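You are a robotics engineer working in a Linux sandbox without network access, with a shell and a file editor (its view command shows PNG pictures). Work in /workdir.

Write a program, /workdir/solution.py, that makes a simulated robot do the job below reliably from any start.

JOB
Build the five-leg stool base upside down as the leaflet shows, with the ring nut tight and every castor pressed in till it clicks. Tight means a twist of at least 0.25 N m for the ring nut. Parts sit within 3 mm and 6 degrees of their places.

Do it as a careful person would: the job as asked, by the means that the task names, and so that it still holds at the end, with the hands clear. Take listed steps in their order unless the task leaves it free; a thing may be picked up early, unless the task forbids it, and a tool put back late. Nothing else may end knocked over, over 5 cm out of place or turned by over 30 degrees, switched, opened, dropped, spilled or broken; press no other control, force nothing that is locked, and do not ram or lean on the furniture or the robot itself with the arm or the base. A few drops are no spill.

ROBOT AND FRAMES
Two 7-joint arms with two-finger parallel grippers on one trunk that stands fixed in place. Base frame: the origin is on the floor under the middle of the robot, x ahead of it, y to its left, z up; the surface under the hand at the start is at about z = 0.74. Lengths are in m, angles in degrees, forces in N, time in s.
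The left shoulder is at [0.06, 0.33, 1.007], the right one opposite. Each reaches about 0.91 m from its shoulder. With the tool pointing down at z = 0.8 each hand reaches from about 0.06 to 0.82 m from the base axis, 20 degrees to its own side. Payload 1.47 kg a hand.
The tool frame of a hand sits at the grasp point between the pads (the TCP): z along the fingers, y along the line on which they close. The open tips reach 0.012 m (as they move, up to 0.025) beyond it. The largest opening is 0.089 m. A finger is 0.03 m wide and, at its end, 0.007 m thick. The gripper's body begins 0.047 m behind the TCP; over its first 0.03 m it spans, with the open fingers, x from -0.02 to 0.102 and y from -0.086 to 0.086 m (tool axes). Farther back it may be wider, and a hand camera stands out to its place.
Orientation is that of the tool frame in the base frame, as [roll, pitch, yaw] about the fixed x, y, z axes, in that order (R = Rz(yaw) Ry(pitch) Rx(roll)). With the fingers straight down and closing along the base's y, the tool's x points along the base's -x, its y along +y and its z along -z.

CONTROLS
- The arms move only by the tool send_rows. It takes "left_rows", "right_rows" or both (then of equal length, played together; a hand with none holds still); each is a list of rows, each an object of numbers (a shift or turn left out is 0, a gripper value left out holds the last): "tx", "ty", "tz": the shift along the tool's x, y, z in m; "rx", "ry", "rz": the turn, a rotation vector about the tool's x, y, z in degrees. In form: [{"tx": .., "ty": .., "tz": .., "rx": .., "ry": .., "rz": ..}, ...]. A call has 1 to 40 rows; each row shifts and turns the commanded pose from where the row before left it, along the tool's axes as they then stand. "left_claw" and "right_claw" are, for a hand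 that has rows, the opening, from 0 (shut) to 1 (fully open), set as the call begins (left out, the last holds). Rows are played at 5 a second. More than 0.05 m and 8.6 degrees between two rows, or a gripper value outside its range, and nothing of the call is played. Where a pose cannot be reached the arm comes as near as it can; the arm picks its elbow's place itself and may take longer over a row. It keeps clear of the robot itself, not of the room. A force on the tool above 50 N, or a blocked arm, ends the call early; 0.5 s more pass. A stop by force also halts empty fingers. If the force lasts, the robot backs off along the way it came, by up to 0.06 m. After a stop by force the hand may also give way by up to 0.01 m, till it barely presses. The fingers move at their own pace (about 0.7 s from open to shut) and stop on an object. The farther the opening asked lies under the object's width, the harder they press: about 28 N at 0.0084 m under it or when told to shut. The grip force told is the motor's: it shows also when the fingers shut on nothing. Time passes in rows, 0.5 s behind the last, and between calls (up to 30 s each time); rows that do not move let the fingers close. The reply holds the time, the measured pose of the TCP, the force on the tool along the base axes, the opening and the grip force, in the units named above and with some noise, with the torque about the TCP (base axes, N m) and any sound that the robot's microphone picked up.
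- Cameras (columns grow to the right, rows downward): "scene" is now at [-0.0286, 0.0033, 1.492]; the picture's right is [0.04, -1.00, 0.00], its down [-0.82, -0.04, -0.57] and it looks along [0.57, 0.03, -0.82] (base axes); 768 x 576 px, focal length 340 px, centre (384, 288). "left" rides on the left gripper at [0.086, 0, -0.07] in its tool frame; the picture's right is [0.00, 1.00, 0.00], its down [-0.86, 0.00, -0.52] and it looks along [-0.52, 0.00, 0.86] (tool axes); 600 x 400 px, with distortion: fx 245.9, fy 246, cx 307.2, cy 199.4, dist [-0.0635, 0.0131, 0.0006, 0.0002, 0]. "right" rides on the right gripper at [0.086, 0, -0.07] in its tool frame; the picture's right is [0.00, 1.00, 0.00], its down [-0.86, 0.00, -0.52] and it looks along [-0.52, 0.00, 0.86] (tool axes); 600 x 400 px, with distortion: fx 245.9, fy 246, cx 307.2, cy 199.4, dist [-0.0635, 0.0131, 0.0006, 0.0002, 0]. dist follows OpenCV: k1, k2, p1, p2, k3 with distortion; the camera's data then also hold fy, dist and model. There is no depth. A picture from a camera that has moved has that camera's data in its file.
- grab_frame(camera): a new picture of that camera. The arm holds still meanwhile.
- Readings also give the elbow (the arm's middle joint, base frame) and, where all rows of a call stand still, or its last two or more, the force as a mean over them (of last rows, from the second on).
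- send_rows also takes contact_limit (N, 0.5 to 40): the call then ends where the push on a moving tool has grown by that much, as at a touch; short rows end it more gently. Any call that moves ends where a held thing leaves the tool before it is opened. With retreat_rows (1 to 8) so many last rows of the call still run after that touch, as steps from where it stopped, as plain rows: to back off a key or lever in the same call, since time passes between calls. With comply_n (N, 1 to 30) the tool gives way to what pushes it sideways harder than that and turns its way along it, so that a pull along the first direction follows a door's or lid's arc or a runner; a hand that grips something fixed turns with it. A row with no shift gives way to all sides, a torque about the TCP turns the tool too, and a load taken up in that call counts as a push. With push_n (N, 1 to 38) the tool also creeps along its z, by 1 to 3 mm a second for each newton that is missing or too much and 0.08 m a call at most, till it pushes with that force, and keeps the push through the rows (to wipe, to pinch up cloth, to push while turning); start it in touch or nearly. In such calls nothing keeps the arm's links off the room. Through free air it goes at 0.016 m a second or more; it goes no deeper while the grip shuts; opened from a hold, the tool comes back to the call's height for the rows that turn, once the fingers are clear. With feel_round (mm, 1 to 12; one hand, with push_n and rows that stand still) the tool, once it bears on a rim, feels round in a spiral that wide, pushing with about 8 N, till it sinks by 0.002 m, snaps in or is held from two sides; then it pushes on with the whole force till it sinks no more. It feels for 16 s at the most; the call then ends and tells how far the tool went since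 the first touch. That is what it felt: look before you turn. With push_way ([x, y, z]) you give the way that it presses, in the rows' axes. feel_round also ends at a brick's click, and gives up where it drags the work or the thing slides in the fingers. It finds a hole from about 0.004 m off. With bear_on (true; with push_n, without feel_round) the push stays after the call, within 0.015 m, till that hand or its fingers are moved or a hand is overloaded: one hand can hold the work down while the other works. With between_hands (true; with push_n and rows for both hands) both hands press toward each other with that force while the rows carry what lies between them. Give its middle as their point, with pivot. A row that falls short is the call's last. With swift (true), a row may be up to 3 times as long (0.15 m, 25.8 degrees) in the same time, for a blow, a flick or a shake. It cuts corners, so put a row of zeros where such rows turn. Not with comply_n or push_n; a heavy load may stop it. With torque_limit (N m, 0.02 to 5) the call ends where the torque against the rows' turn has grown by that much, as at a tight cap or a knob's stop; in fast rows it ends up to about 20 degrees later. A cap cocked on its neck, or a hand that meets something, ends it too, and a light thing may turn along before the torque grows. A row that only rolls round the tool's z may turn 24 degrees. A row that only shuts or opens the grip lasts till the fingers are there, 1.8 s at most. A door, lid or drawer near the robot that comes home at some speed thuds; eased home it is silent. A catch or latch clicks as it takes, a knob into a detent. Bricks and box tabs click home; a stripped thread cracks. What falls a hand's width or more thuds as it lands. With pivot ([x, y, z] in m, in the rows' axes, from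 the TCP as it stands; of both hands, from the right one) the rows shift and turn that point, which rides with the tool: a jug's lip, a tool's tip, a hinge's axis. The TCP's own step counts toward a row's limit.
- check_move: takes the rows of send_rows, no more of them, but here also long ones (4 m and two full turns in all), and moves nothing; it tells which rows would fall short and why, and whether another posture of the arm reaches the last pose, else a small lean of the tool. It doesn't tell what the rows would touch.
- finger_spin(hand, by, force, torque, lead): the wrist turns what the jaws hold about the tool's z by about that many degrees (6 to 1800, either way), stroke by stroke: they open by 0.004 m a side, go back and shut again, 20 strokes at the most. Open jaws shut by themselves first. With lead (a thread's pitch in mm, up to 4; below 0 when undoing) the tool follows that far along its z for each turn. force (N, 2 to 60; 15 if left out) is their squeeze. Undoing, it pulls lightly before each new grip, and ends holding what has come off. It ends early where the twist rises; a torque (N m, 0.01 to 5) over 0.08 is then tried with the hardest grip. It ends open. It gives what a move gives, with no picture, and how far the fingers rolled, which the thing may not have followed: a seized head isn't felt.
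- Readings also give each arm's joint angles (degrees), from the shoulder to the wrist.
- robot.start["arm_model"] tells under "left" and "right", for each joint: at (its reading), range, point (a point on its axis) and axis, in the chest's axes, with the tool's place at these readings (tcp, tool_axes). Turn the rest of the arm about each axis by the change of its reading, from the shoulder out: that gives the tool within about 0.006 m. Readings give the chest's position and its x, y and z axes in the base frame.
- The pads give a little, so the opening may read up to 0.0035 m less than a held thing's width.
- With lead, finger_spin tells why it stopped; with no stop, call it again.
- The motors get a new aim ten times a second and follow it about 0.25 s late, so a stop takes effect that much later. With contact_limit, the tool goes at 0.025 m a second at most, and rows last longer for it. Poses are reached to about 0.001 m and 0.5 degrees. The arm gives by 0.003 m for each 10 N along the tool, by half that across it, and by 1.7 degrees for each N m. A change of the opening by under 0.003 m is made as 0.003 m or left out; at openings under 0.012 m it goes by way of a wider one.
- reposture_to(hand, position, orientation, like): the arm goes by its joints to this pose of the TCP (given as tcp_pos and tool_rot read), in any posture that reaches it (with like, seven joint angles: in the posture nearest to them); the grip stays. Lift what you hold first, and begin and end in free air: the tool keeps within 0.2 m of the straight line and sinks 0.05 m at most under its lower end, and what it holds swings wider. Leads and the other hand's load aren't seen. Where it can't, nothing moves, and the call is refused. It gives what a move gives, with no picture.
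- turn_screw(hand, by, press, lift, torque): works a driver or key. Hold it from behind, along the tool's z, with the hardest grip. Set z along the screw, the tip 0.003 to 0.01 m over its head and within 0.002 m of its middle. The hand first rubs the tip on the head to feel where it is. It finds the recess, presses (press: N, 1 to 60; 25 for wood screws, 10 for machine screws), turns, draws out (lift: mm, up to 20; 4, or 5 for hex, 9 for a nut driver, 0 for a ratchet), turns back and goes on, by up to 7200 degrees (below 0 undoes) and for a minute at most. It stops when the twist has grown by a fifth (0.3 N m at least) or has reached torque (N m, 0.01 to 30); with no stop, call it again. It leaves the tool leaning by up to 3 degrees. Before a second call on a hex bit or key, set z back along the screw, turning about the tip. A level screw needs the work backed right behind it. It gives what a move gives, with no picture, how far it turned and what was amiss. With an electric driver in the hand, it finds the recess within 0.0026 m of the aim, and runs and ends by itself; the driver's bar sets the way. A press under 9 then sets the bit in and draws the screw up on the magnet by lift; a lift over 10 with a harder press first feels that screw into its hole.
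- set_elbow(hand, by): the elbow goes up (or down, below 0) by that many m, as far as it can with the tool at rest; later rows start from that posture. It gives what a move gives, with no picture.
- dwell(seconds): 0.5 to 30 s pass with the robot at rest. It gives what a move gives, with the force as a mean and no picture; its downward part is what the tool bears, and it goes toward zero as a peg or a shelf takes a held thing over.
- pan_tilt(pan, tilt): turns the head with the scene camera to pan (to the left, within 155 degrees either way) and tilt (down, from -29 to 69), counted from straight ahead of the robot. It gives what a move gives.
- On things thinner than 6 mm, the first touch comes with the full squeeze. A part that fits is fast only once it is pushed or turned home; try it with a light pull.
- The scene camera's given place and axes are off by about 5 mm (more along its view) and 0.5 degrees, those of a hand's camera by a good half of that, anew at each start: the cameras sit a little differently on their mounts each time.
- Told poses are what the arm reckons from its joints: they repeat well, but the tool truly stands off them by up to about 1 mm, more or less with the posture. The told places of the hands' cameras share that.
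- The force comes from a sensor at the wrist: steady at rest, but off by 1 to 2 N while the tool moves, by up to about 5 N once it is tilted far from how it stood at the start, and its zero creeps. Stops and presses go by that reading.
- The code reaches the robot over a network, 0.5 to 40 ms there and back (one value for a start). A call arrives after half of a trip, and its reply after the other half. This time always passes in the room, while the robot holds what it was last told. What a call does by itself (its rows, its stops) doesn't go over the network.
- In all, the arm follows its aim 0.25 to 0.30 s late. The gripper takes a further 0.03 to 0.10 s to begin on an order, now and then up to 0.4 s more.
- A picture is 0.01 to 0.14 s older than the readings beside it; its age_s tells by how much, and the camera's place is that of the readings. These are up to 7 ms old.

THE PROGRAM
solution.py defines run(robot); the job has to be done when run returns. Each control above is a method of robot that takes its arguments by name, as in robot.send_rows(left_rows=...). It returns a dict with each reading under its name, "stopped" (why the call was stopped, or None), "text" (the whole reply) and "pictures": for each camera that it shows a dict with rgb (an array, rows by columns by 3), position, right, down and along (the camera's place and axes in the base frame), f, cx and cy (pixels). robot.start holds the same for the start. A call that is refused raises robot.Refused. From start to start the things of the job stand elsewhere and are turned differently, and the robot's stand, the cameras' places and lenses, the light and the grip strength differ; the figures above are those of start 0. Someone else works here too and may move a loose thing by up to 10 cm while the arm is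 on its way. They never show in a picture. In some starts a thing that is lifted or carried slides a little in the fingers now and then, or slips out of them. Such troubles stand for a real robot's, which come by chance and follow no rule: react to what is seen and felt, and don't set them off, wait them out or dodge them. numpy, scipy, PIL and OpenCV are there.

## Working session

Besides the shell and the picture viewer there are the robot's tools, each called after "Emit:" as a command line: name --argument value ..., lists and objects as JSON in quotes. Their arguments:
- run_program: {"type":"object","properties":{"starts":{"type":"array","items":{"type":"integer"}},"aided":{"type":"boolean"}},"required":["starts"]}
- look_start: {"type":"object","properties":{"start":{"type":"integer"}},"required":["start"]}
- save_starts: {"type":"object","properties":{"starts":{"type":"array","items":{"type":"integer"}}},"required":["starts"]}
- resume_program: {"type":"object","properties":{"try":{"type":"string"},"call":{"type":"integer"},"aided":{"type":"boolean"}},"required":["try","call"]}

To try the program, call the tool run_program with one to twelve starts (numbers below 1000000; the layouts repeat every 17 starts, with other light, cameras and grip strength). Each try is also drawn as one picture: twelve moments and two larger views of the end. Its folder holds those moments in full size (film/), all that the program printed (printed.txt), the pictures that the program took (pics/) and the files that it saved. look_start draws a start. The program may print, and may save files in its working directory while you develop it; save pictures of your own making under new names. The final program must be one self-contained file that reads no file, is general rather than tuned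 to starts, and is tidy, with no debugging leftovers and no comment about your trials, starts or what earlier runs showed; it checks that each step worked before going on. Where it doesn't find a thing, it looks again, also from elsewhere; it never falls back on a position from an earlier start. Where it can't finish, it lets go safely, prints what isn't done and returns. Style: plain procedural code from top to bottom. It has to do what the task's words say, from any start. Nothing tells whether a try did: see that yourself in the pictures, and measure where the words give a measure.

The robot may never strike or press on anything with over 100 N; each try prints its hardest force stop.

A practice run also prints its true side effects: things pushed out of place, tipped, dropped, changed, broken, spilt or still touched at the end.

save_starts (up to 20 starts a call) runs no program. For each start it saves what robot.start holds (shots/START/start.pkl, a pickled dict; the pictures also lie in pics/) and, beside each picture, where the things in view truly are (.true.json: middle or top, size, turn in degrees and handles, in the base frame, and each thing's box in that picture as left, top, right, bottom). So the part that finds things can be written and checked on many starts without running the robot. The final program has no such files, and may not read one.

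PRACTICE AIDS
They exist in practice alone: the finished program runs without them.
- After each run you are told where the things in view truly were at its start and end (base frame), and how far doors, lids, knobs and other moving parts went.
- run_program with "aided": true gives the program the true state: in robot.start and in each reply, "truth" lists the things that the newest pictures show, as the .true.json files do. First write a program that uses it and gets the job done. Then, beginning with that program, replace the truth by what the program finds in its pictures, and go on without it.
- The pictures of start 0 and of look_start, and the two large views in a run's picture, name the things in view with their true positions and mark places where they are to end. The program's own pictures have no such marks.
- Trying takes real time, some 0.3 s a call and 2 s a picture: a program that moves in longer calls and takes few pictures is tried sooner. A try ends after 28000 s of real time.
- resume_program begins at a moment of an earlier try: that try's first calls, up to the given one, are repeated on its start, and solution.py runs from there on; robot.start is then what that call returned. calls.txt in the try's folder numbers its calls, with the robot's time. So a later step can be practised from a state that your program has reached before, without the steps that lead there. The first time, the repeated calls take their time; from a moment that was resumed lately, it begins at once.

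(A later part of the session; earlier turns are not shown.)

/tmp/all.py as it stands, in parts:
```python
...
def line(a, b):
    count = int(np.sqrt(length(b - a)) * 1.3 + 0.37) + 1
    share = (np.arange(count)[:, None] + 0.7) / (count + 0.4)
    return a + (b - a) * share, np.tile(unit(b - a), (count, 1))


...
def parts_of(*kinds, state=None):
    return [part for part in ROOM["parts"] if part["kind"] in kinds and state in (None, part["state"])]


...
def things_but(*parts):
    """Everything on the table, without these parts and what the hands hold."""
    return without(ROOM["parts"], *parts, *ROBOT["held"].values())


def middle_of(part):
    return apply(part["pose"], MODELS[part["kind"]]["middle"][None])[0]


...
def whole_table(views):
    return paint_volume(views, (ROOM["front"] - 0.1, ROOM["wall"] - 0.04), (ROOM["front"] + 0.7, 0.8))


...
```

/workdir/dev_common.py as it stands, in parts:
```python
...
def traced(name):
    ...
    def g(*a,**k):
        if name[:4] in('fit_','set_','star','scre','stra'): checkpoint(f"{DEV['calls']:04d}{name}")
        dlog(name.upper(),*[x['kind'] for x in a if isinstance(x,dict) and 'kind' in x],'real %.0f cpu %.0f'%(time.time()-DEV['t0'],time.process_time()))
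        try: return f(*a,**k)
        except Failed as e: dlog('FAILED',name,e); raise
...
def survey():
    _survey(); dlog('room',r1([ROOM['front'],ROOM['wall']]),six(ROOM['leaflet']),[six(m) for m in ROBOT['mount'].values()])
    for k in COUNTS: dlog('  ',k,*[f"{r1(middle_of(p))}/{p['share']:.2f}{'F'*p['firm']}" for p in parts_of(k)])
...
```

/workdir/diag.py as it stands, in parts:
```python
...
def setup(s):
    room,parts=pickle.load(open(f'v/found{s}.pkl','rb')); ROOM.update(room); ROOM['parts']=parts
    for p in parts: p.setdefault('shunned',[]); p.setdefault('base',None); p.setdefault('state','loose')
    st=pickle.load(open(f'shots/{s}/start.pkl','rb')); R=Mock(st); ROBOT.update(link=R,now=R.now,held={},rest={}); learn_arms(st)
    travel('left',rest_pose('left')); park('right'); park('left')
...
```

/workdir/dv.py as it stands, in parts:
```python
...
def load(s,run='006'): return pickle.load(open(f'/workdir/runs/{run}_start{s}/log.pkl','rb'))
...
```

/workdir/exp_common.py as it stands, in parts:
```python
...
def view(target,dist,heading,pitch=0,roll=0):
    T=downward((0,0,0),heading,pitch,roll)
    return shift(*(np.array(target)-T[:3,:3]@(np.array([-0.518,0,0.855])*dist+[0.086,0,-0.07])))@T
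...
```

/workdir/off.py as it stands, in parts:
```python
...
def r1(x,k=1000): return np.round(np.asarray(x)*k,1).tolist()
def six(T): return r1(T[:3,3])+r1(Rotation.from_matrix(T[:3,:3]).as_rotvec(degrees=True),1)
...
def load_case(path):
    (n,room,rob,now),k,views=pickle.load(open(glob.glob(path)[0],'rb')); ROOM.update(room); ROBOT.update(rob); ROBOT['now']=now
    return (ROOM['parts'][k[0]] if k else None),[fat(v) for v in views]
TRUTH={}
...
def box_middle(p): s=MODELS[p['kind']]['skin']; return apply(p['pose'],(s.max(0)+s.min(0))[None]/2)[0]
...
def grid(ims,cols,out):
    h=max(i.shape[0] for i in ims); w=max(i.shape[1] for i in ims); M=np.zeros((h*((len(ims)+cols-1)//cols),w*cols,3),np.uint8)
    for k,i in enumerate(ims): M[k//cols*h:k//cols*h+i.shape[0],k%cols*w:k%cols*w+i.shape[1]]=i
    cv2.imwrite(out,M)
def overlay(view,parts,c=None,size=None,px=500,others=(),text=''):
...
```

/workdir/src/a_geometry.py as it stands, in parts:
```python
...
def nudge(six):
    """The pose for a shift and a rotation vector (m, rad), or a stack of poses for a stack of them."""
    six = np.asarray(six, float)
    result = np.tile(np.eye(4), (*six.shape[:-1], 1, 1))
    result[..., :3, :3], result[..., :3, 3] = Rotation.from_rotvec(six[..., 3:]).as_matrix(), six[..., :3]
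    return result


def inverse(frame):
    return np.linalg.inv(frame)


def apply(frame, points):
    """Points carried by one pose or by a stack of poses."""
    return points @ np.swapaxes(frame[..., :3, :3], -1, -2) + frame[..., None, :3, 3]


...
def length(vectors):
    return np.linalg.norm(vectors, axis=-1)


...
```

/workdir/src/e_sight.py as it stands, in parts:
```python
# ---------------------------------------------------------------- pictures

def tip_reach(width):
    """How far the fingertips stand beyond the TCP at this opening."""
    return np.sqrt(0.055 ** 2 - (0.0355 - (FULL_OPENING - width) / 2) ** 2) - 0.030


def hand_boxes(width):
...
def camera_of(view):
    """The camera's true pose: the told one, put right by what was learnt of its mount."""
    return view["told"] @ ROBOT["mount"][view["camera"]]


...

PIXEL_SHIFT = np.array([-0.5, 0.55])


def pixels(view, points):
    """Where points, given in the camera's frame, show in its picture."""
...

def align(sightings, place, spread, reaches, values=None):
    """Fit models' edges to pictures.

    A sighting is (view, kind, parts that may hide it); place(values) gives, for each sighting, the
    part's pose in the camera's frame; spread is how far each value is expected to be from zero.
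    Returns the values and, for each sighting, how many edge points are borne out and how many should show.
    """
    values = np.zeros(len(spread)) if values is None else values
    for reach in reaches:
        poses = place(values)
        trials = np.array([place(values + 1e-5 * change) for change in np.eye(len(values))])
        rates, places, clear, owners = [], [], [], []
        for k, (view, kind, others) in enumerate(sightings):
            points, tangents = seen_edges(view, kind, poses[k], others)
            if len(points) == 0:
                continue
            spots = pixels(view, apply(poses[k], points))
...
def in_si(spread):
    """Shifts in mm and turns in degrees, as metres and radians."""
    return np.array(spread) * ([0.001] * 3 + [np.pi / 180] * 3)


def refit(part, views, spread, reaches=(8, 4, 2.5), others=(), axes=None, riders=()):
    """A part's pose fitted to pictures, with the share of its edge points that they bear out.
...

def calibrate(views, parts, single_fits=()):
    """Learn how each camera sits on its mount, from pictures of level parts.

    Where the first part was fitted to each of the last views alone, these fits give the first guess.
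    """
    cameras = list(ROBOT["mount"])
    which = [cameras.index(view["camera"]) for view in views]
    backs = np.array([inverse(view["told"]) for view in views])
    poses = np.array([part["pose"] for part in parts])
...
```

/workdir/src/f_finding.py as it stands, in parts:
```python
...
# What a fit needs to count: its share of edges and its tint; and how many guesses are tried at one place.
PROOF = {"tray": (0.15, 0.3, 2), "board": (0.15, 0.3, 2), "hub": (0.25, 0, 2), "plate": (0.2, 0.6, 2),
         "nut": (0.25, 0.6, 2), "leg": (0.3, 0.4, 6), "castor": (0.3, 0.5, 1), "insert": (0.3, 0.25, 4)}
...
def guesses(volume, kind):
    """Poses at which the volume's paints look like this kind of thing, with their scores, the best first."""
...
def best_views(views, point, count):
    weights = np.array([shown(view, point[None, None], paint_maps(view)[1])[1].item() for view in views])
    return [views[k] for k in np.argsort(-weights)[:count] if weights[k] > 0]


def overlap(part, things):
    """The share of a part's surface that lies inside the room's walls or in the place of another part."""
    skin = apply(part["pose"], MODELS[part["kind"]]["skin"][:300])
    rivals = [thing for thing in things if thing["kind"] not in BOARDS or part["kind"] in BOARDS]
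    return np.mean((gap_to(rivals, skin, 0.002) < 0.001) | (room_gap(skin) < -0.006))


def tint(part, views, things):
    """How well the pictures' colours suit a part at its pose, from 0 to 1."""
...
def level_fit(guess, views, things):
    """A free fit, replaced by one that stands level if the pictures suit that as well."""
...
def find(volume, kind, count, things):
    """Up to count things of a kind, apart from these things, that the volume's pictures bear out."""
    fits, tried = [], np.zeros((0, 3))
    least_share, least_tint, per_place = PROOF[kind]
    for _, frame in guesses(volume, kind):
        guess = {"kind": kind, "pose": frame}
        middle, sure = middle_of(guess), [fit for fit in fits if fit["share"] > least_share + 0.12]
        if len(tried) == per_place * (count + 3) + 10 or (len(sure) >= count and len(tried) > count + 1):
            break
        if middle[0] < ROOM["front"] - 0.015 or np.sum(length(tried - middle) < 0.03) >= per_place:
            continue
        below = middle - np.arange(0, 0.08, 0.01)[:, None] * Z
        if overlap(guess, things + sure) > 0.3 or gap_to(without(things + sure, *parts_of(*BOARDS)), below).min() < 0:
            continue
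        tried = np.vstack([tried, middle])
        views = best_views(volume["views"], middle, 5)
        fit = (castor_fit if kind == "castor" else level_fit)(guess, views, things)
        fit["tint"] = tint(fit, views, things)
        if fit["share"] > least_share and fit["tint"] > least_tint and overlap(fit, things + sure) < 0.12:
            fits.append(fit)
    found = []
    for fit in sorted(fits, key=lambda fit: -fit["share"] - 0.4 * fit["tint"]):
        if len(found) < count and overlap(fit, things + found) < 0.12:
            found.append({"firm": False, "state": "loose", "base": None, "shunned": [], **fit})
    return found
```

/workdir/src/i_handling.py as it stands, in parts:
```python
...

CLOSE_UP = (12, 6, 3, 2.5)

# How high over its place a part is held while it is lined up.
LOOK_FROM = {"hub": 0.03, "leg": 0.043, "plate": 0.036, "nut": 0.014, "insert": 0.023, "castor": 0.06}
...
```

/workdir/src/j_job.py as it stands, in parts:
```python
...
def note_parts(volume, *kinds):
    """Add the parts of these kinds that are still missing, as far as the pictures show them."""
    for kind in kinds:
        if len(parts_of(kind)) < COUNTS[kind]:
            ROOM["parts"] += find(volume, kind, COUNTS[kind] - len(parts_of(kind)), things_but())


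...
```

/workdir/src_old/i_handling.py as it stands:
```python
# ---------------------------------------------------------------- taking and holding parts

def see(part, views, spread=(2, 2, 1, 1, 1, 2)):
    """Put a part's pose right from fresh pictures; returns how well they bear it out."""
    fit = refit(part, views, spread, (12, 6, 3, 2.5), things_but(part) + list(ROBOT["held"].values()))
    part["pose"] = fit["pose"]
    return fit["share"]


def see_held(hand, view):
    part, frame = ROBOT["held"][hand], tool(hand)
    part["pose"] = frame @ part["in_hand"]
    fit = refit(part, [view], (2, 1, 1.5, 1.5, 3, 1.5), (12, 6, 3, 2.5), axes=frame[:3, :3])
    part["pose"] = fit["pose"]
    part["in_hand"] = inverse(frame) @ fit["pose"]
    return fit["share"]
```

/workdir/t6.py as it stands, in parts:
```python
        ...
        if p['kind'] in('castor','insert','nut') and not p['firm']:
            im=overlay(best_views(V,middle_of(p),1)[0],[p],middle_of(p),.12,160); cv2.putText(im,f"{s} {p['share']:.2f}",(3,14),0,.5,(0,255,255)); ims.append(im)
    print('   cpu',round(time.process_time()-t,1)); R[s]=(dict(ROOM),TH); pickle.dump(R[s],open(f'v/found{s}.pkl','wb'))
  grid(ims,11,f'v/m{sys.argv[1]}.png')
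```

```bash
cd /workdir; cat > t12.py <<'EOF'
exec(open('off.py').read())
for s in map(int,sys.argv[1:]):
    hub,views=load_case(f'runs/01[89]_start{s+17}/c*survey.pkl'); V=views[-8:]
    F=[refit(hub,[v],(4,4,4,1,1,3),CLOSE_UP) for v in V]
    print('layout',s)
    pts=MODELS['hub']['skin'][:60]
    for h in HANDS:
        S=[(v,f) for v,f in zip(V,F) if v['camera']==h]
        sp=in_si([(3,3,3,.35,.35,.35),(4,4,.3,.02,.02,2)]).ravel()
        def res(x):
            M,H=nudge(x.reshape(2,6))
            return [pixels(v,apply(inverse(v['told']@M)@hub['pose']@H,pts))-pixels(v,apply(inverse(v['told'])@f['pose'],pts)) for v,f in S]
        x=optimize.least_squares(lambda x:np.concatenate([np.ravel(res(x))*.5,x/sp]),np.zeros(12),x_scale=sp).x
        print('  ',h,'mount',six(nudge(x[:6])),'hub',r1((hub['pose']@nudge(x[6:]))[:2,3]-[t for t in TRUTH[s] if t[0]=='hub'][0][1][:2]),'res',[r1(r.mean(0),1) for r in res(x)])
        print('      singles',[r1(middle_of(f)-middle_of(hub)) for v,f in S])
EOF
OMP_NUM_THREADS=1 python t12.py 5 8 9 1 3 14 16 0 2 2>&1 | sed 's/-0\.0\b/0/g; s/, / /g'
```

```text
layout 5
   left mount [1.5 0 -5.9 0.3 0.1 0.1] hub [-1.6 -1.7] res [[0.4 -0.4] [-0.3 -0.1] [0.2 0.2] [-0.3 0.2]]
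      singles [[-2.2 0 -5.0] [-6.1 -1.8 -6.8] [-8.8 -5.7 -4.4] [-4.3 -2.1 -6.1]]
   right mount [-0.8 -0.4 1.9 -0.1 0.1 -0.1] hub [0.6 1.5] res [[0.0 -0.2] [0.1 -0.2] [0.1 -0.1] [-0.2 0.4]]
      singles [[-2.8 -1.1 2.2] [-3.2 -1.1 2.0] [-2.6 -0.6 2.1] [-3.1 -1.6 2.8]]
layout 8
   left mount [0.6 3.3 -4.5 -0.1 0.1 0.0] hub [0.3 1.4] res [[-0.2 0.0] [0.3 0.1] [-0.2 -0.3] [0.1 0.1]]
      singles [[-2.2 1.6 -5.5] [1.2 1.7 -5.3] [-2.0 4.1 -5.1] [-3.8 4.8 -5.5]]
   right mount [-2.1 1.5 0.4 0.1 0 0.0] hub [0 -0.6] res [[-0.1 -0.2] [0 0.2] [0.1 -0.1] [0.0 0.0]]
      singles [[-3.8 -1.3 -0.4] [-0.3 -0.2 0.5] [-1.2 2.8 0.0] [-3.8 3.3 0.4]]
layout 9
   left mount [-0.7 2.3 2.9 0 0.0 0] hub [0.5 -0.1] res [[0.2 -0.1] [-0.1 0] [0.0 -0.2] [-0.1 0.3]]
      singles [[-9.1 -1.3 1.9] [-5.8 0.0 2.8] [-4.7 4.1 1.9] [-7.9 5.3 2.2]]
   right mount [-0.2 0.6 -2.3 -0.2 -0.2 -0.1] hub [1.3 2.1] res [[-0.1 -0.3] [0 0.4] [0.0 -0.3] [0.0 0.2]]
      singles [[-7.4 3.5 -2.7] [-4.6 4.4 -1.6] [-5.9 4.5 -2.3] [-7.5 5.0 -2.3]]
layout 1
   left mount [-0.7 0.6 -5.1 0.2 0 0] hub [-1.7 0.2] res [[0.1 -0.2] [-0.3 0.2] [0.2 0.0] [0.0 0.1]]
      singles [[0.0 1.9 -4.5] [-0.6 -1.8 -5.8] [-1.0 -3.1 -4.5] [1.2 -1.8 -4.7]]
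   right mount [1.9 -1.7 -3.9 0.1 0.2 0] hub [0.5 0.0] res [[0.0 0] [0 0.1] [0.1 -0.1] [-0.1 0.0]]
      singles [[0.4 3.1 -2.9] [-1.1 -0.6 -4.2] [2.1 -5.2 -2.1] [5.3 -3.0 -3.2]]
layout 3
   left mount [1.5 3.7 0.4 0.0 -0.1 -0.1] hub [-0.2 0.6] res [[0.2 0.1] [-0.1 -0.3] [-0.2 0] [0 0.2]]
      singles [[0.5 -2.1 -1.3] [3.8 0.9 -0.2] [1.9 4.9 -1.1] [-1.9 4.6 -0.9]]
   right mount [-0.4 -0.6 -0.7 0.0 -0.1 0.0] hub [-0.7 -0.8] res [[-0.3 0] [0.2 0.2] [0 -0.3] [0.1 0.1]]
      singles [[-1.6 0.4 -0.5] [-0.4 -0.5 -0.7] [0.9 -0.6 0.3] [-0.9 -0.2 -0.5]]
layout 14
   left mount [0.5 1.2 3.8 0.1 -0.1 0.0] hub [-0.1 0.2] res [[-0.1 0.1] [0.3 0.1] [-0.1 -0.2] [-0.1 -0.1]]
      singles [[-3.4 -0.7 3.6] [-1.8 2.1 3.5] [-1.4 4.1 3.5] [-2.4 1.3 3.7]]
   right mount [0.1 1.7 -2.8 0.0 0.2 0.0] hub [0.1 -1.7] res [[0.2 0] [0.0 -0.1] [0.1 0.0] [-0.2 0.1]]
      singles [[-1.8 1.8 -3.1] [-1.0 0.6 -3.1] [-3.1 1.9 -3.0] [-0.6 2.1 -1.8]]
layout 16
   left mount [-1.3 0.9 -6.3 0 -0.1 0.0] hub [-0.5 0.3] res [[0.2 -0.1] [-0.3 0] [0.1 0] [0 0.2]]
      singles [[-3.7 3.1 -6.3] [-2.2 -1.2 -7.1] [-1.9 -1.7 -6.2] [-0.7 1.2 -6.6]]
   right mount [-3.0 -1.8 2.7 0.1 -0.1 0] hub [1.1 -0.1] res [[0 -0.1] [0.0 -0.1] [0.1 0] [-0.1 0.3]]
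      singles [[0.2 -3.4 2.8] [-2.8 -2.9 3.0] [2.5 -1.4 2.9] [-0.2 -3.9 2.2]]
layout 0
   left mount [-0.9 -1.6 0 0.3 0.1 0.0] hub [0.8 -0.7] res [[0.1 -0.2] [-0.2 0.1] [-0.1 -0.1] [0.1 0.2]]
      singles [[2.9 1.2 1.3] [-0.4 -0.8 -0.4] [1.2 -4.0 1.5] [3.6 -3.7 1.3]]
   right mount [1.8 0.4 -0.3 0.0 0 0] hub [-0.6 0.6] res [[-0.1 0] [0.1 0.1] [0.0 -0.1] [0 0.0]]
      singles [[1.8 1.2 -0.4] [-0.3 1.2 -0.3] [-0.5 -1.4 -0.1] [1.1 -2.1 -0.5]]
layout 2
   left mount [1.9 1.0 1.4 0.1 0.1 0.1] hub [-0.2 0.3] res [[-0.1 0.1] [0.3 -0.1] [-0.2 0] [0.1 0.0]]
      singles [[-0.1 -1.6 1.1] [-0.3 2.3 0.9] [-2.8 2.4 1.3] [-4.4 0.1 1.1]]
   right mount [-0.4 -0.6 -3.6 0.2 0.0 0] hub [0.1 1.7] res [[0 -0.1] [0.1 0.1] [0 -0.2] [0 0.1]]
      singles [[-4.4 2.9 -2.8] [-2.2 0.6 -3.6] [0.6 -0.4 -2.5] [0.7 2.4 -3.2]]
```

```bash
cd /workdir; python - <<'EOF'
import re
p='src/e_sight.py'; s=open(p).read()
s=s[:s.index('def calibrate(')]+'''def calibrate(views, hub):
    """Learn how a camera sits on its mount from its pictures of the hub; False where they don't agree."""
    camera, points = views[0]["camera"], MODELS["hub"]["skin"][:60]
    fits = [refit(hub, [view], (5, 5, 5, 1, 1, 3), CLOSE_UP) for view in views]
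    seen = [pixels(view, apply(inverse(camera_of(view)) @ fit["pose"], points)) for view, fit in zip(views, fits)]
    spread = in_si([(3, 3, 3, 0.35, 0.35, 0.35), (3, 3, 0.3, 0.02, 0.02, 2)]).ravel()

    def misses(values):
        mount, slide = nudge(values.reshape(2, 6))
        spots = [pixels(view, apply(inverse(view["told"] @ mount) @ hub["pose"] @ slide, points)) for view in views]
        return np.append(np.subtract(spots, seen) / 2, values / spread)

    result = optimize.least_squares(misses, np.zeros(12), x_scale=spread)
    if min(fit["share"] for fit in fits) < 0.3 or result.fun[:-12].std() > 0.5:
        return False
    ROBOT["mount"][camera] = nudge(result.x[:6])
    return True
'''
s=s.replace('''PIXEL_SHIFT = np.array([-0.5, 0.55])


''','').replace('''# ---------------------------------------------------------------- pictures

''','''# ---------------------------------------------------------------- pictures

PIXEL_SHIFT = np.array([-0.5, 0.55])
CLOSE_UP = (12, 6, 3, 2.5)


''')
s=s.replace("def align(sightings, place, spread, reaches, values=None):","def align(sightings, place, spread, reaches):").replace("    values = np.zeros(len(spread)) if values is None else values\n","    values = np.zeros(len(spread))\n")
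open(p,'w').write(s)
p='src/i_handling.py'; s=open(p).read()
s=s.replace("CLOSE_UP = (12, 6, 3, 2.5)\n\n",""); open(p,'w').write(s)
EOF
cat > t10.py <<'EOF'
exec(open('off.py').read())
ims=[]
for s in map(int,sys.argv[1:]):
    hub,views=load_case(f'runs/01[89]_start{s+17}/c*survey.pkl'); t=time.process_time()
    ok=[calibrate([v for v in views[-8:] if v['camera']==h],hub) for h in HANDS]
    hub['pose']=level_fit(hub,views[-8:],[])['pose']
    ok.append(calibrate([v for v in views if v['camera']=='scene'],hub))
    note_parts(whole_table(views),*COUNTS)
    print(s,ok,'front %.3f wall %.3f'%(ROOM['front'],ROOM['wall']),'cpu %.0f'%(time.process_time()-t))
    out=[]
    for k in list(COUNTS)[2:]:
        T=[c for n,c,_,_ in TRUTH[s] if n==k]; o=[]
        for p in parts_of(k):
            d=min([box_middle(p)-c for c in T],key=length); o.append('%.2f%s%s'%(p['share'],'F'*p['firm'],('' if length(d)<.0025 else '(%.0f,%.0f,%.0f)'%tuple(1000*d)) if length(d)<.03 else '?'))
            if (not p['firm']) or length(d)>.004 and k!='castor': ims.append(overlay(best_views(views,middle_of(p),1)[0],[p],middle_of(p),.26 if k=='leg' else .12,150,text=f"{s} {p['share']:.2f}"))
        out.append(k[0].upper()+' '+' '.join(o)+' MISSING'*(COUNTS[k]-len(o)))
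    print('   ',' | '.join(out).replace('-0,','0,').replace('-0)','0)').replace('0.','.'),flush=True)
    pickle.dump((dict(ROOM),ROOM['parts']),open(f'v/found{s}.pkl','wb'))
if ims: grid(ims,12,f'v/m{sys.argv[1]}.png')
EOF
export OMP_NUM_THREADS=1; (python t10.py 0 1 2 3 4 5 6 7 8 > /tmp/a.txt 2>&1 &  python t10.py 9 10 11 12 13 14 15 16 > /tmp/b.txt 2>&1; wait); cat /tmp/a.txt /tmp/b.txt
```

```text
0 [True, True, True] front 0.223 wall -0.567 cpu 34
    H .40F | P .62F | N .65F | L .56F .58F .58F .59F .54F | I .56F(-3,-1,0) .60F .53F .60F .58F(-2,-1,0) | C .56F(-6,0,2) .54F(-5,0,2) .52F? .57F? .39
1 [True, True, True] front 0.224 wall -0.565 cpu 21
    H .47F | P .65F | N .69F | L .53F .58F .63F .52F .53F | I .62F .58F .63F .59F .60F | C .56? .56F(-4,0,1) .59F(-5,0,1) .57F? .53F(-6,0,0)
2 [True, True, True] front 0.223 wall -0.515 cpu 25
    H .49F | P .67F | N .67 | L .61 .57F .53F .52F .58F | I .63F .64F .54 .52 .36? | C .55F .45? .57F? .48 .47
3 [True, True, True] front 0.326 wall -0.569 cpu 21
    H .41F | P .60F | N .61 | L .61F .59F .56F .59F .57F | I .63F .55F(-1,0,4) .57F .57F .59F | C .58F .56F? .47? .55F .42(0,-3,-1)
4 [True, True, True] front 0.224 wall -0.573 cpu 35
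    H .43F | P  MISSING | N .63F | L .53F .55F .56F .53F .50F | I .58F .53F(-3,-2,0) .57F(-1,-2,1) .58F(-2,-2,1) .42(1,1,3) | C .55F(-6,-2,2) .50 .44? .53F(-7,-2,1) .41?
5 [True, True, True] front 0.373 wall -0.570 cpu 21
    H .34F | P .65F(2,1,2) | N .65F | L .55F .48 .48F .54F .50F(0,-3,0) | I .60F .60F .64F .62F .43F(3,1,0) | C .54F? .55F? .56F .48(1,2,2) .43(-6,0,0)
6 [True, True, True] front 0.323 wall -0.513 cpu 19
    H .35F | P .60F | N .63F | L .52F .47F .49F .48F .47F | I .62F .63F .57F(-3,-1,1) .57F .60F | C .54F .54F .58F? .54F .47?
7 [True, True, True] front 0.379 wall -0.516 cpu 33
    H .41F | P .55F | N .59F | L .53(1,1,-2) .53F .52F .56 .58F | I .57F(-1,-2,0) .62F .64F .59F .63F | C .54F .55F .53F? .46(-2,-3,-1) .42?
8 [True, True, True] front 0.325 wall -0.616 cpu 27
    H .39F | P .64F | N .62 | L .55F .59F .54F .50F .52(1,-2,4) | I .63F .61F .63F .59F .61F | C .47 .49? .52(3,1,1) .53? .53F(2,10,1)
9 [True, True, True] front 0.233 wall -0.567 cpu 23
    H .37F(1,2,1) | P .64F(3,1,1) | N .66F(2,3,0) | L .60F .61F .52(2,-1,3) .51F .53F | I .63F .64F(2,1,3) .63F .55F .59F | C .50? .60F .56F(-5,1,0) .51? .51F(-2,1,-4)
10 [True, True, True] front 0.225 wall -0.613 cpu 24
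    H .35F | P .67F | N .56F | L .54F(-1,-2,0) .53F .47F .42F .41(3,-1,-1) | I .61F .64F .66F .58F .50F | C .59F(-5,1,1) .55F(-4,1,2) .56? .46? .52F
11 [True, True, True] front 0.177 wall -0.571 cpu 21
    H .48F? | P .64F | N .49F | L .56F .52F .53F .51F .52F | I .58F .65F .60F .60F .50F | C .58F? .55F(-4,1,2) .47? .56F(-4,0,1) .44(-2,-2,-1)
12 [True, True, True] front 0.375 wall -0.618 cpu 26
    H .39F | P .65F | N .68F | L .58F .55F .49(3,1,-1) .54F(2,-2,0) .49(2,0,3) | I .67F .64F .64F .63F .55F | C .63F .51? .57(2,-2,1) .52 .53?
13 [True, True, True] front 0.272 wall -0.523 cpu 20
    H .46F | P .64F | N .56F | L .55 .53F .49F .45F .44F | I .61F .62F .58F .58F .56F | C .51? .53 .57F? .57F(-6,-1,2) .53F
14 [True, True, True] front 0.372 wall -0.515 cpu 22
    H .34F | P .53F | N .60 | L .55F .55F .54F .56F .50 | I .58F .61F .57F .58F .50F | C .53F(-5,-1,1) .52F .53F? .45(1,-4,-1) .45?
15 [True, True, True] front 0.377 wall -0.567 cpu 19
    H .36F | P .54F | N .54F(0,1,3) | L .59F .53F .56F .52F .52F | I .58F .60F .59F(-2,-1,0) .61F .50F | C .55F(-7,-1,1) .54F(-6,-1,1) .56F? .54F .47?
16 [True, True, True] front 0.275 wall -0.518 cpu 21
    H .38F | P .59F | N .63F | L .53F .46F .46F .44F .43F(-1,0,-3) | I .57F .64F .58F .56F .54F | C .54F(-6,0,1) .54F(-5,-1,2) .46? .50 .49?
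```

```bash
cd /workdir; grep -A18 "^start 2\b" v/truth.txt | cut -c1-110; grep -A18 "^start 4\b" v/truth.txt | cut -c1-110|grep -v -e leg; python - <<'EOF'
exec(open('off.py').read())
room,parts=pickle.load(open('v/found2.pkl','rb'))
for p in parts:
    if p['kind'] in('insert','castor'): print(p['kind'],r1(box_middle(p)),r1(p['pose'][:3,2],1),round(p['share'],2),round(p['tint'],2))
ims=[]
for s,k in ((2,'insert'),(4,'plate')):
    hub,views=load_case(f'runs/01[89]_start{s+17}/c*survey.pkl')
    for h in HANDS: calibrate([v for v in views[-8:] if v['camera']==h],hub)
    room,parts=pickle.load(open(f'v/found{s}.pkl','rb'))
    if s==2: P=[p for p in parts if p['kind']==k][-1:]; c=middle_of(P[0])
    else: P=[]; c=[t for t in TRUTH[4] if t[0]=='plate'][0][1]
    for v in best_views(views,c,4): ims.append(overlay(v,P,c,.22,300))
grid(ims,4,'v/a.png')
EOF
```

```text
start 2
   base leg [0.275, 0.572, 0.775] [0.215, 0.036, 0.046] 67.0 0 [0.752, 0.797] 
   base leg [0.372, 0.548, 0.775] [0.215, 0.036, 0.046] 90.0 0 [0.752, 0.797] 
   base leg [0.453, 0.588, 0.775] [0.215, 0.036, 0.046] 87.0 0 [0.752, 0.797] 
   base leg [0.54, 0.549, 0.775] [0.215, 0.036, 0.046] 90.0 0 [0.752, 0.797] 
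   base leg [0.66, 0.408, 0.773] [0.215, 0.036, 0.046] 66.0 7 [0.737, 0.809] 
   grey castor [0.328, -0.343, 0.787] [0.055, 0.048, 0.083] -83.0 122 [0.742, 0.833] 
   grey castor [0.413, -0.371, 0.791] [0.055, 0.048, 0.083] -87.0 10 [0.745, 0.837] 
   grey castor [0.489, -0.378, 0.796] [0.055, 0.048, 0.083] 0.0 3 [0.753, 0.839] 
   locking plate [0.575, -0.222, 0.768] [0.114, 0.114, 0.016] -90.0 0 [0.76, 0.776] 
   ring nut [0.288, -0.161, 0.758] [0.055, 0.055, 0.018] -163.0 21 [0.738, 0.778] 
   slotted hub [0.457, 0.141, 0.777] [0.124, 0.124, 0.075] -135.0 0 [0.74, 0.815] 
   socket insert [0.244, -0.319, 0.75] [0.023, 0.023, 0.031] 80.0 81 [0.732, 0.768] 
   socket insert [0.318, -0.288, 0.762] [0.023, 0.023, 0.031] -55.0 81 [0.748, 0.777] 
   socket insert [0.401, -0.308, 0.767] [0.023, 0.023, 0.031] -90.0 0 [0.752, 0.783] 
   socket insert [0.579, -0.324, 0.767] [0.023, 0.023, 0.031] -76.0 0 [0.752, 0.783] 
   socket insert [0.662, -0.116, 0.75] [0.023, 0.023, 0.031] -175.0 81 [0.732, 0.768] 
start 3
   base leg [0.394, 0.509, 0.775] [0.215, 0.036, 0.046] 84.0 0 [0.752, 0.797] 
start 4
   grey castor [0.315, -0.435, 0.796] [0.055, 0.048, 0.083] 3.0 3 [0.753, 0.839] 
   grey castor [0.399, -0.431, 0.796] [0.055, 0.048, 0.083] 3.0 3 [0.753, 0.839] 
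   grey castor [0.478, -0.441, 0.791] [0.055, 0.048, 0.083] 78.0 10 [0.745, 0.837] 
   locking plate [0.562, -0.268, 0.768] [0.114, 0.114, 0.016] -87.0 0 [0.76, 0.776] 
   ring nut [0.382, -0.15, 0.749] [0.055, 0.055, 0.018] -73.0 0 [0.74, 0.758] 
   slotted hub [0.571, 0.072, 0.777] [0.124, 0.124, 0.075] 35.0 0 [0.74, 0.815] 
   socket insert [0.308, -0.365, 0.767] [0.023, 0.023, 0.031] -88.0 0 [0.752, 0.783] 
   socket insert [0.446, -0.375, 0.767] [0.023, 0.023, 0.031] 118.0 0 [0.752, 0.783] 
   socket insert [0.513, -0.385, 0.767] [0.023, 0.023, 0.031] 133.0 0 [0.752, 0.783] 
   socket insert [0.56, -0.354, 0.767] [0.023, 0.023, 0.031] -88.0 0 [0.752, 0.783] 
   socket insert [0.687, -0.149, 0.75] [0.023, 0.023, 0.031] -7.0 81 [0.736, 0.763] 
start 5
insert [400.0, -307.4, 767.5] [0.0, 0.0, 1.0] 0.63 0.7
insert [578.6, -324.0, 767.5] [-0.0, 0.0, 1.0] 0.64 0.61
insert [663.2, -115.4, 751.4] [-0.2, 1.0, 0.1] 0.54 0.52
insert [242.9, -317.4, 750.4] [-0.9, 0.4, 0.2] 0.52 0.55
insert [250.7, 675.0, 751.9] [0.3, -0.9, 0.2] 0.36 0.93
castor [489.1, -376.8, 796.6] [0.0, -0.0, 1.0] 0.55 0.8
castor [708.8, -397.8, 774.0] [1.0, -0.0, -0.3] 0.45 0.95
castor [572.9, -377.0, 796.2] [0.0, -0.0, 1.0] 0.57 0.65
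castor [326.9, -342.2, 787.5] [-0.1, 0.8, -0.5] 0.48 0.74
castor [413.0, -369.8, 791.4] [0.0, -0.2, 1.0] 0.47 0.72
```

View /workdir/v/a.png

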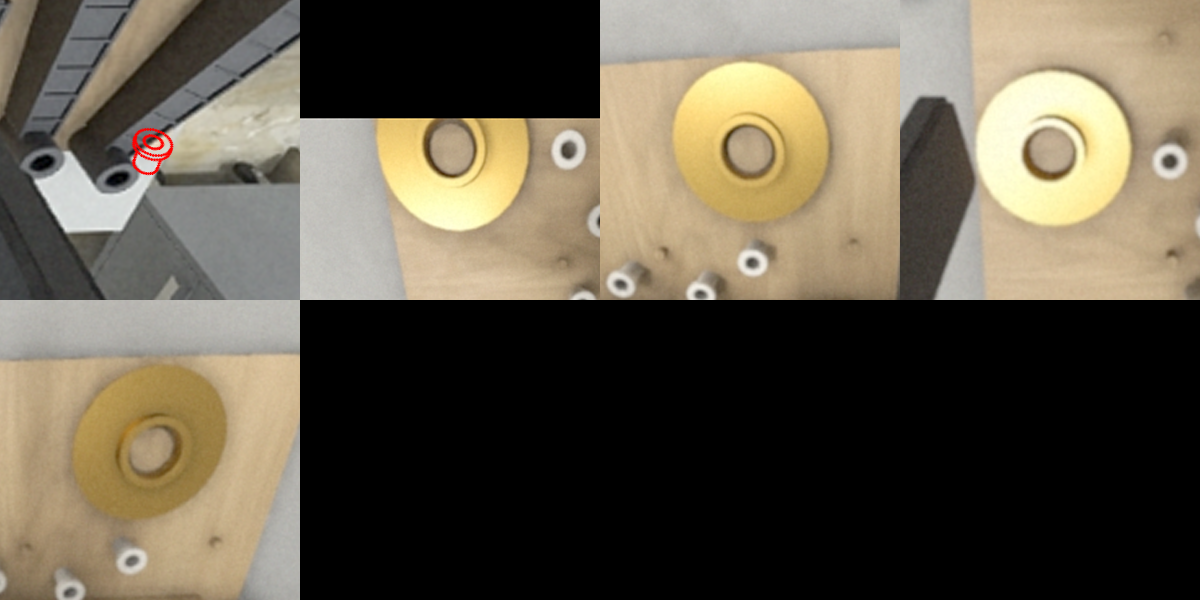

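```bash
cd /workdir; OMP_NUM_THREADS=1 python - <<'EOF'
exec(open('off.py').read())
hub,views=load_case(f'runs/01[89]_start19/c*survey.pkl')
for h in HANDS: calibrate([v for v in views[-8:] if v['camera']==h],hub)
room,parts=pickle.load(open(f'v/found2.pkl','rb')); ROOM['parts']=[p for p in parts if p['kind'] not in('insert','castor')]
vol=whole_table(views); c=np.array([.318,-.288,.762])
G=guesses(vol,'insert'); ims=[]
for k,(sc,f) in enumerate(G):
    g={'kind':'insert','pose':f}
    if length(middle_of(g)-c)<.03:
        V=best_views(views,middle_of(g),5); fit=level_fit(g,V,things_but()); print(k,round(sc,2),r1(middle_of(g)),r1(f[:3,2],1),'->',r1(box_middle(fit)),r1(fit['pose'][:3,2],1),round(fit['share'],2),round(tint(fit,V,things_but()),2),overlap(fit,things_but()))
        if len(ims)<8: ims+=[overlay(v,[fit],c,.1,300) for v in V[:4]]
grid(ims,4,'v/a.png'); print([round(s,2) for s,f in G[:50]])
EOF
```

```text
5 0.76 [319.0, -283.0, 763.9] [-0.5, 0.9, 0.1] -> [317.7, -285.8, 763.4] [-0.1, 1.0, 0.2] 0.59 0.23 0.0
16 0.66 [319.0, -287.0, 763.9] [0.5, -0.9, 0.1] -> [316.4, -290.1, 760.0] [0.3, -0.9, -0.3] 0.35 0.12 0.0
21 0.65 [323.0, -283.0, 762.1] [0.0, 0.0, 1.0] -> [322.2, -289.9, 752.8] [-0.0, -0.0, 1.0] 0.27 0.3 0.0
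43 0.6 [319.0, -291.0, 764.9] [0.0, 0.0, -1.0] -> [324.1, -293.6, 775.4] [-0.1, 0.5, -0.9] 0.22 0.22 0.0
[0.91, 0.91, 0.83, 0.81, 0.79, 0.76, 0.73, 0.72, 0.71, 0.7, 0.69, 0.68, 0.68, 0.68, 0.68, 0.66, 0.66, 0.66, 0.66, 0.66, 0.66, 0.65, 0.65, 0.65, 0.65, 0.65, 0.64, 0.64, 0.64, 0.64, 0.63, 0.63, 0.62, 0.62, 0.62, 0.61, 0.61, 0.61, 0.61, 0.6, 0.6, 0.6, 0.6, 0.6, 0.6, 0.6, 0.59, 0.59, 0.59, 0.59]
```

View /workdir/v/a.png

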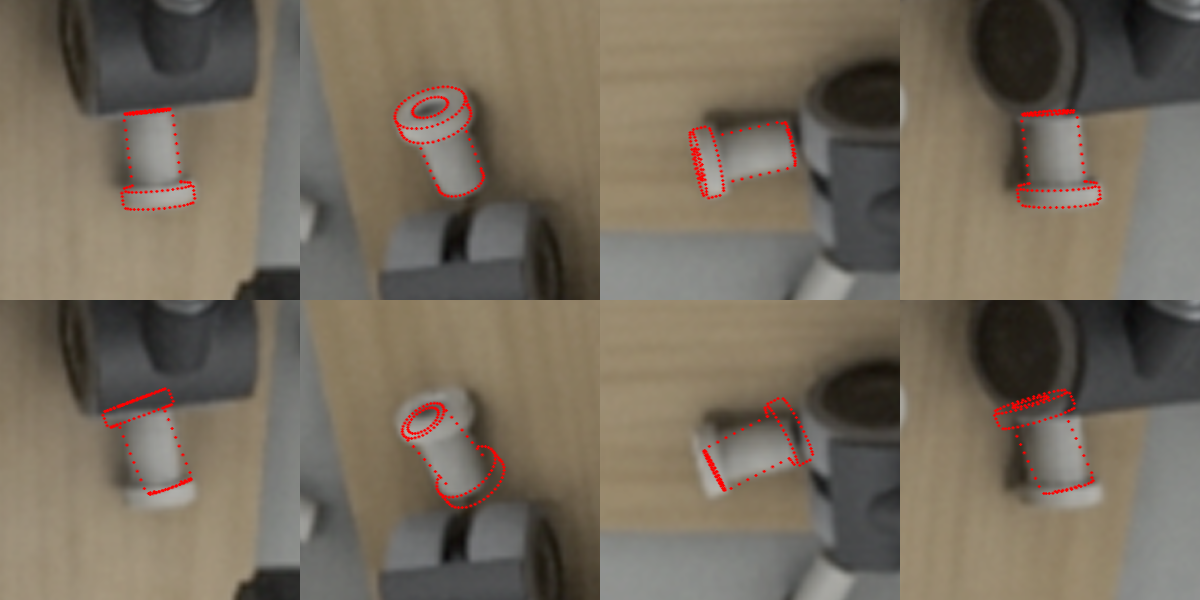

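```bash
cd /workdir; python - <<'EOF'
p='src/f_finding.py'; s=open(p).read()
s=s.replace('''        tried = np.vstack([tried, middle])
        views = best_views(volume["views"], middle, 5)
        fit = (castor_fit if kind == "castor" else level_fit)(guess, views, things)
        fit["tint"] = tint(fit, views, things)
        if fit["share"] > least_share and fit["tint"] > least_tint and overlap(fit, things + sure) < 0.12:
            fits.append(fit)
''','''        views = best_views(volume["views"], middle, 5)
        if len(views) < 2:
            continue
        tried = np.vstack([tried, middle])
        fit = (castor_fit if kind == "castor" else level_fit)(guess, views, things)
        fit["tint"] = min(tint(fit, views, things), 0.7)
        proven = fit["share"] > 0.5 or (fit["share"] > least_share and fit["tint"] > least_tint)
        if proven and overlap(fit, things + sure) < 0.12:
            fits.append(fit)
''').replace('"plate": (0.2, 0.6, 2)','"plate": (0.3, 0.35, 2)')
open(p,'w').write(s)
EOF
export OMP_NUM_THREADS=1; (python t10.py 2 > /tmp/a.txt 2>&1 &  python t10.py 4 > /tmp/b.txt 2>&1; wait); cat /tmp/a.txt /tmp/b.txt
(timeout 560 python mock.py 0 2 3 5 7 > /tmp/a.txt 2>&1 &  timeout 560 python mock.py 8 9 11 12 13 14 > /tmp/b.txt 2>&1; wait); cat /tmp/a.txt /tmp/b.txt | grep -v -e "fit cost" -e "^  File" -e '^    *\^' | cut -c1-150
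```

```text
2 [True, True, True] front 0.223 wall -0.515 cpu 27
    H .49F | P .67F | N .67 | L .61 .57F .58F .53F .52F | I .63F .64F .54 .52 .59(0,2,1) | C .55F .57F? .48 .47 .45?
4 [True, True, True] front 0.224 wall -0.573 cpu 39
    H .43F | P .58F | N .63F | L .56F .55F .53F .53F .50F | I .58F .57F(-1,-2,1) .53F(-3,-2,0) .58F(-2,-2,1) .42(1,1,3) | C .55F(-6,-2,2) .53F(-7,-2,1) .50 .44? .41?
===== 0 front 0.223 wall -0.567 {'tray': 1, 'board': 1, 'hub': 1, 'plate': 1, 'nut': 1, 'leg': 5, 'insert': 5, 'castor': 5}
  steady left  steady right  steady right  steady right  steady left

Traceback (most recent call last):
Failed: the castor is out of reach
total cpu 22 rows calls 210 swings 54 rad 85
===== 2 front 0.223 wall -0.515 {'tray': 1, 'board': 1, 'hub': 1, 'plate': 1, 'nut': 1, 'leg': 5, 'insert': 5, 'castor': 5}
  steady right  steady left  steady right  steady right  steady right
   pick right insert at [ 0.67 -0.13  0.75] carry cost 1.5 lean 21 -> None [ 0.59 -0.2   0.75] lean 60 cost 3.1
   pick left insert at [ 0.32 -0.3   0.76] carry cost 1.5 lean 19 -> None [ 0.47 -0.22  0.75] lean 60 cost 3.0

Traceback (most recent call last):
Failed: the insert is out of reach
total cpu 23 rows calls 176 swings 50 rad 90
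===== 3 front 0.326 wall -0.569 {'tray': 1, 'board': 1, 'hub': 1, 'plate': 1, 'nut': 1, 'leg': 5, 'insert': 5, 'castor': 5}
  steady left  steady right  steady left  steady left  steady left
      cpu 7.6

Traceback (most recent call last):
Failed: the castor is out of reach
total cpu 36 rows calls 230 swings 66 rad 103
===== 5 front 0.373 wall -0.57 {'tray': 1, 'board': 1, 'hub': 1, 'plate': 1, 'nut': 1, 'leg': 5, 'insert': 5, 'castor': 5}
   pick left leg at [0.78 0.55 0.76] carry cost 0.6 lean 39 -> None [0.72 0.26 0.74] lean 45 cost 3.5
  steady right
Traceback (most recent call last):
Failed: a leg cannot be held
total cpu 15 rows calls 102 swings 31 rad 55
===== 7 front 0.379 wall -0.516 {'tray': 1, 'board': 1, 'hub': 1, 'plate': 1, 'nut': 1, 'leg': 5, 'insert': 5, 'castor': 5}
   pick left leg at [0.92 0.68 0.74] carry cost 0.6 lean 41 -> None [ 0.4  -0.15  0.74] lean 45 cost 3.4
   !! rows out of reach left [ 0.562 -0.058  0.813]

Traceback (most recent call last):
Failed: a leg cannot be held
total cpu 16 rows calls 96 swings 30 rad 49
===== 8 front 0.325 wall -0.616 {'tray': 1, 'board': 1, 'hub': 1, 'plate': 1, 'nut': 1, 'leg': 5, 'insert': 5, 'castor': 5}

Traceback (most recent call last):
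Failed: a leg cannot be held
total cpu 10 rows calls 86 swings 24 rad 40
===== 9 front 0.233 wall -0.567 {'tray': 1, 'board': 1, 'hub': 1, 'plate': 1, 'nut': 1, 'leg': 5, 'insert': 5, 'castor': 5}
      cpu 7.1
  steady left  steady right  steady right  steady left  steady right

Traceback (most recent call last):
Failed: the castor is out of reach
total cpu 31 rows calls 216 swings 61 rad 110
===== 11 front 0.177 wall -0.571 {'tray': 1, 'board': 1, 'hub': 1, 'plate': 1, 'nut': 1, 'leg': 5, 'insert': 5, 'castor': 5}
  steady right  steady right  steady left  steady right  steady left

Traceback (most recent call last):
Failed: there is no free way for the right arm
total cpu 21 rows calls 183 swings 53 rad 89
===== 12 front 0.375 wall -0.618 {'tray': 1, 'board': 1, 'hub': 1, 'plate': 1, 'nut': 1, 'leg': 5, 'insert': 5, 'castor': 5}

Traceback (most recent call last):
Failed: the leg is out of reach
total cpu 12 rows calls 50 swings 17 rad 21
===== 13 front 0.272 wall -0.523 {'tray': 1, 'board': 1, 'hub': 1, 'plate': 1, 'nut': 1, 'leg': 5, 'insert': 5, 'castor': 5}
   pick left leg at [0.89 0.44 0.74] carry cost 0.1 lean 9 -> None [0.74 0.   0.74] lean 15 cost 3.0
  steady right  steady left  steady right  steady left  steady left
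Traceback (most recent call last):
Failed: there is no free way for the left arm
total cpu 23 rows calls 177 swings 51 rad 80
===== 14 front 0.372 wall -0.515 {'tray': 1, 'board': 1, 'hub': 1, 'plate': 1, 'nut': 1, 'leg': 5, 'insert': 5, 'castor': 5}
   pick left leg at [0.9  0.41 0.74] carry cost 2.9 lean 21 (turned 28 -> lean in part 0) -> None [0.8  0.42 0.75] lean 15 cost 3.4
  steady right  steady left  steady left  steady right
Traceback (most recent call last):
Failed: a leg cannot be held
total cpu 15 rows calls 120 swings 35 rad 56
```

```bash
cd /workdir; cat > t13.py <<'EOF'
exec(open('off.py').read())
ims=[]
for s in range(17):
    room,parts=pickle.load(open(f'v/found{s}.pkl','rb')); ROOM.update(room); ROOM['parts']=parts
    S=380; im=np.full((int(.95*S),int(1.5*S),3),255,np.uint8)
    def uv(p): p=np.asarray(p); return np.stack([(0.8-p[...,1])*S,(1.08-p[...,0])*S],-1).astype(np.int32)
    cv2.line(im,uv([ROOM['front'],.8]),uv([ROOM['front'],-.7]),(0,0,0)); cv2.line(im,uv([0,ROOM['wall']]),uv([1.2,ROOM['wall']]),(0,0,0),2)
    cv2.line(im,uv(apply(ROOM['leaflet'],np.array([[0,.21,0]]))[0]),uv(apply(ROOM['leaflet'],np.array([[0,-.21,0]]))[0]),(255,0,0),2)
    for y in (.33,-.33): cv2.circle(im,uv([.06,y]),int(.72*S),(200,200,200),1)
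    for p in parts:
        col={'tray':(170,210,235),'board':(170,210,235),'hub':(130,130,130),'plate':(0,200,230),'nut':(0,120,255),'leg':(0,0,0),'insert':(255,150,0),'castor':(0,150,0)}[p['kind']]
        if not p['firm']: col=(0,0,255) if p['kind']!='insert' else (255,0,255)
        pts=uv(apply(p['pose'],MODELS[p['kind']]['skin']))
        if p['kind'] in BOARDS: cv2.fillConvexPoly(im,cv2.convexHull(pts),col)
        else:
            for u in pts: cv2.circle(im,u,1,col,-1)
    cv2.putText(im,str(s),(5,25),0,.9,(0,0,0),2); cv2.rectangle(im,(0,0),(im.shape[1]-1,im.shape[0]-1),(150,150,150))
    if s in (0,2,3,4,5,7,8,9,11,12,13,14): ims.append(im)
    o=[]
    for p in parts:
        if not p['firm']: o.append(f"{p['kind'][0].upper()}{np.round(1000*middle_of(p)).astype(int).tolist()} z{r1(p['pose'][:3,2],1)} y{r1(p['pose'][:3,1],1)}")
    print(s,'w%.0f'%(1000*ROOM['wall']),' | '.join(o).replace(', ',' ').replace('-0.0','0').replace('0.0','0').replace('0.','.').replace('1.0','1'))
grid(ims,3,'v/a.png')
EOF
python t13.py
```

```text
0 w-567 C[395 -523 767] z[.5 .6 -.7] y[.7 -.7 0]
1 w-565 C[636 -421 804] z[-.2 -.1 1] y[.4 -.9 0]
2 w-515 N[289 -159 759] z[-.2 .3 .9] y[0 .9 -.3] | L[658 400 769] z[0 -.1 1] y[-.9 .4 0] | I[662 -111 752] z[-.2 1 .1] y[-1 -.2 0] | I[239 -316 751] z[-.9 .4 .2] y[-.4 -.9 0] | I[317 -281 764] z[-.1 1 .2] y[-1 -.1 .1] | C[326 -331 780] z[-.1 .8 -.5] y[-1 -.1 0] | C[413 -373 804] z[0 -.2 1] y[1 .1 0] | C[722 -398 771] z[1 0 -.3] y[.3 0 1]
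3 w-569 N[545 -202 758] z[0 .3 .9] y[0 .9 -.3] | C[823 -426 763] z[.3 -.9 0] y[0 0 1] | C[455 -518 766] z[-.7 .4 -.6] y[.5 .8 0]
4 w-573 I[688 -144 754] z[.1 1 .2] y[-1 .1 0] | C[478 -440 805] z[0 .2 1] y[-1 .2 0] | C[688 -443 777] z[-1 .3 0] y[0 0 1] | C[569 -465 777] z[.1 -1 0] y[0 0 -1]
5 w-570 L[869 498 770] z[.1 0 1] y[.5 .9 0] | C[565 -466 778] z[.8 -.6 0] y[0 0 1] | C[434 -481 773] z[.5 -.8 -.4] y[0 .4 -.9]
6 w-513 C[740 -381 805] z[0 .1 1] y[-1 -.2 0]
7 w-516 L[860 599 763] z[.1 0 1] y[.8 -.6 -.1] | L[424 401 767] z[0 -.1 1] y[-1 .3 0] | C[411 -421 771] z[.1 -1 0] y[-.4 0 .9] | C[830 -406 778] z[.5 .9 0] y[0 0 1]
8 w-616 N[384 -259 758] z[-.1 .3 .9] y[0 1 -.3] | L[421 302 772] z[0 -.1 1] y[-1 .1 0] | C[388 -536 773] z[.7 -.7 -.3] y[0 -.5 .9] | C[754 -455 777] z[.4 .9 0] y[0 0 1] | C[581 -499 805] z[0 0 1] y[-.9 .5 0] | C[672 -493 805] z[0 -.2 1] y[-1 -.1 0]
9 w-567 L[686 326 759] z[0 -1 0] y[0 0 1] | C[691 -494 765] z[1 0 0] y[0 0 1] | C[541 -448 806] z[.1 .1 1] y[-.9 .4 0]
10 w-613 L[447 300 766] z[-.2 -.2 1] y[-1 -.2 -.2] | C[584 -492 805] z[.1 .1 1] y[-.9 .4 0] | C[688 -483 776] z[.9 .5 0] y[0 0 1]
11 w-571 C[623 -401 776] z[1 -.1 0] y[0 0 1] | C[288 -447 803] z[0 -.3 .9] y[-1 0 0]
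12 w-618 L[844 485 769] z[.2 0 1] y[.9 .3 -.2] | L[531 269 769] z[0 -.1 1] y[-1 0 0] | C[831 -497 777] z[-.6 -.8 0] y[0 0 1] | C[552 -483 805] z[0 .2 1] y[-1 .1 0] | C[465 -580 768] z[.7 -.8 0] y[-.8 -.7 0] | C[708 -477 804] z[-.1 -.5 .9] y[-1 .3 0]
13 w-523 L[792 456 766] z[.1 0 1] y[-.2 -1 0] | C[715 -339 777] z[-.4 .9 0] y[0 0 1] | C[419 -297 776] z[.7 .7 0] y[0 0 1]
14 w-515 N[551 -156 759] z[0 .3 .9] y[0 .9 -.3] | L[844 494 768] z[.2 0 1] y[-.8 -.6 .2] | C[482 -480 767] z[-.1 .5 -.8] y[1 .3 0] | C[855 -407 771] z[.7 .6 -.3] y[.4 0 .9]
15 w-567 C[794 -484 772] z[-.9 .4 .2] y[0 -.4 .9]
16 w-518 C[700 -429 774] z[-.6 .7 .4] y[0 -.5 .9] | C[531 -387 805] z[.1 .1 1] y[-.8 .6 0] | C[625 -383 806] z[.1 .3 1] y[-1 .1 0]
```

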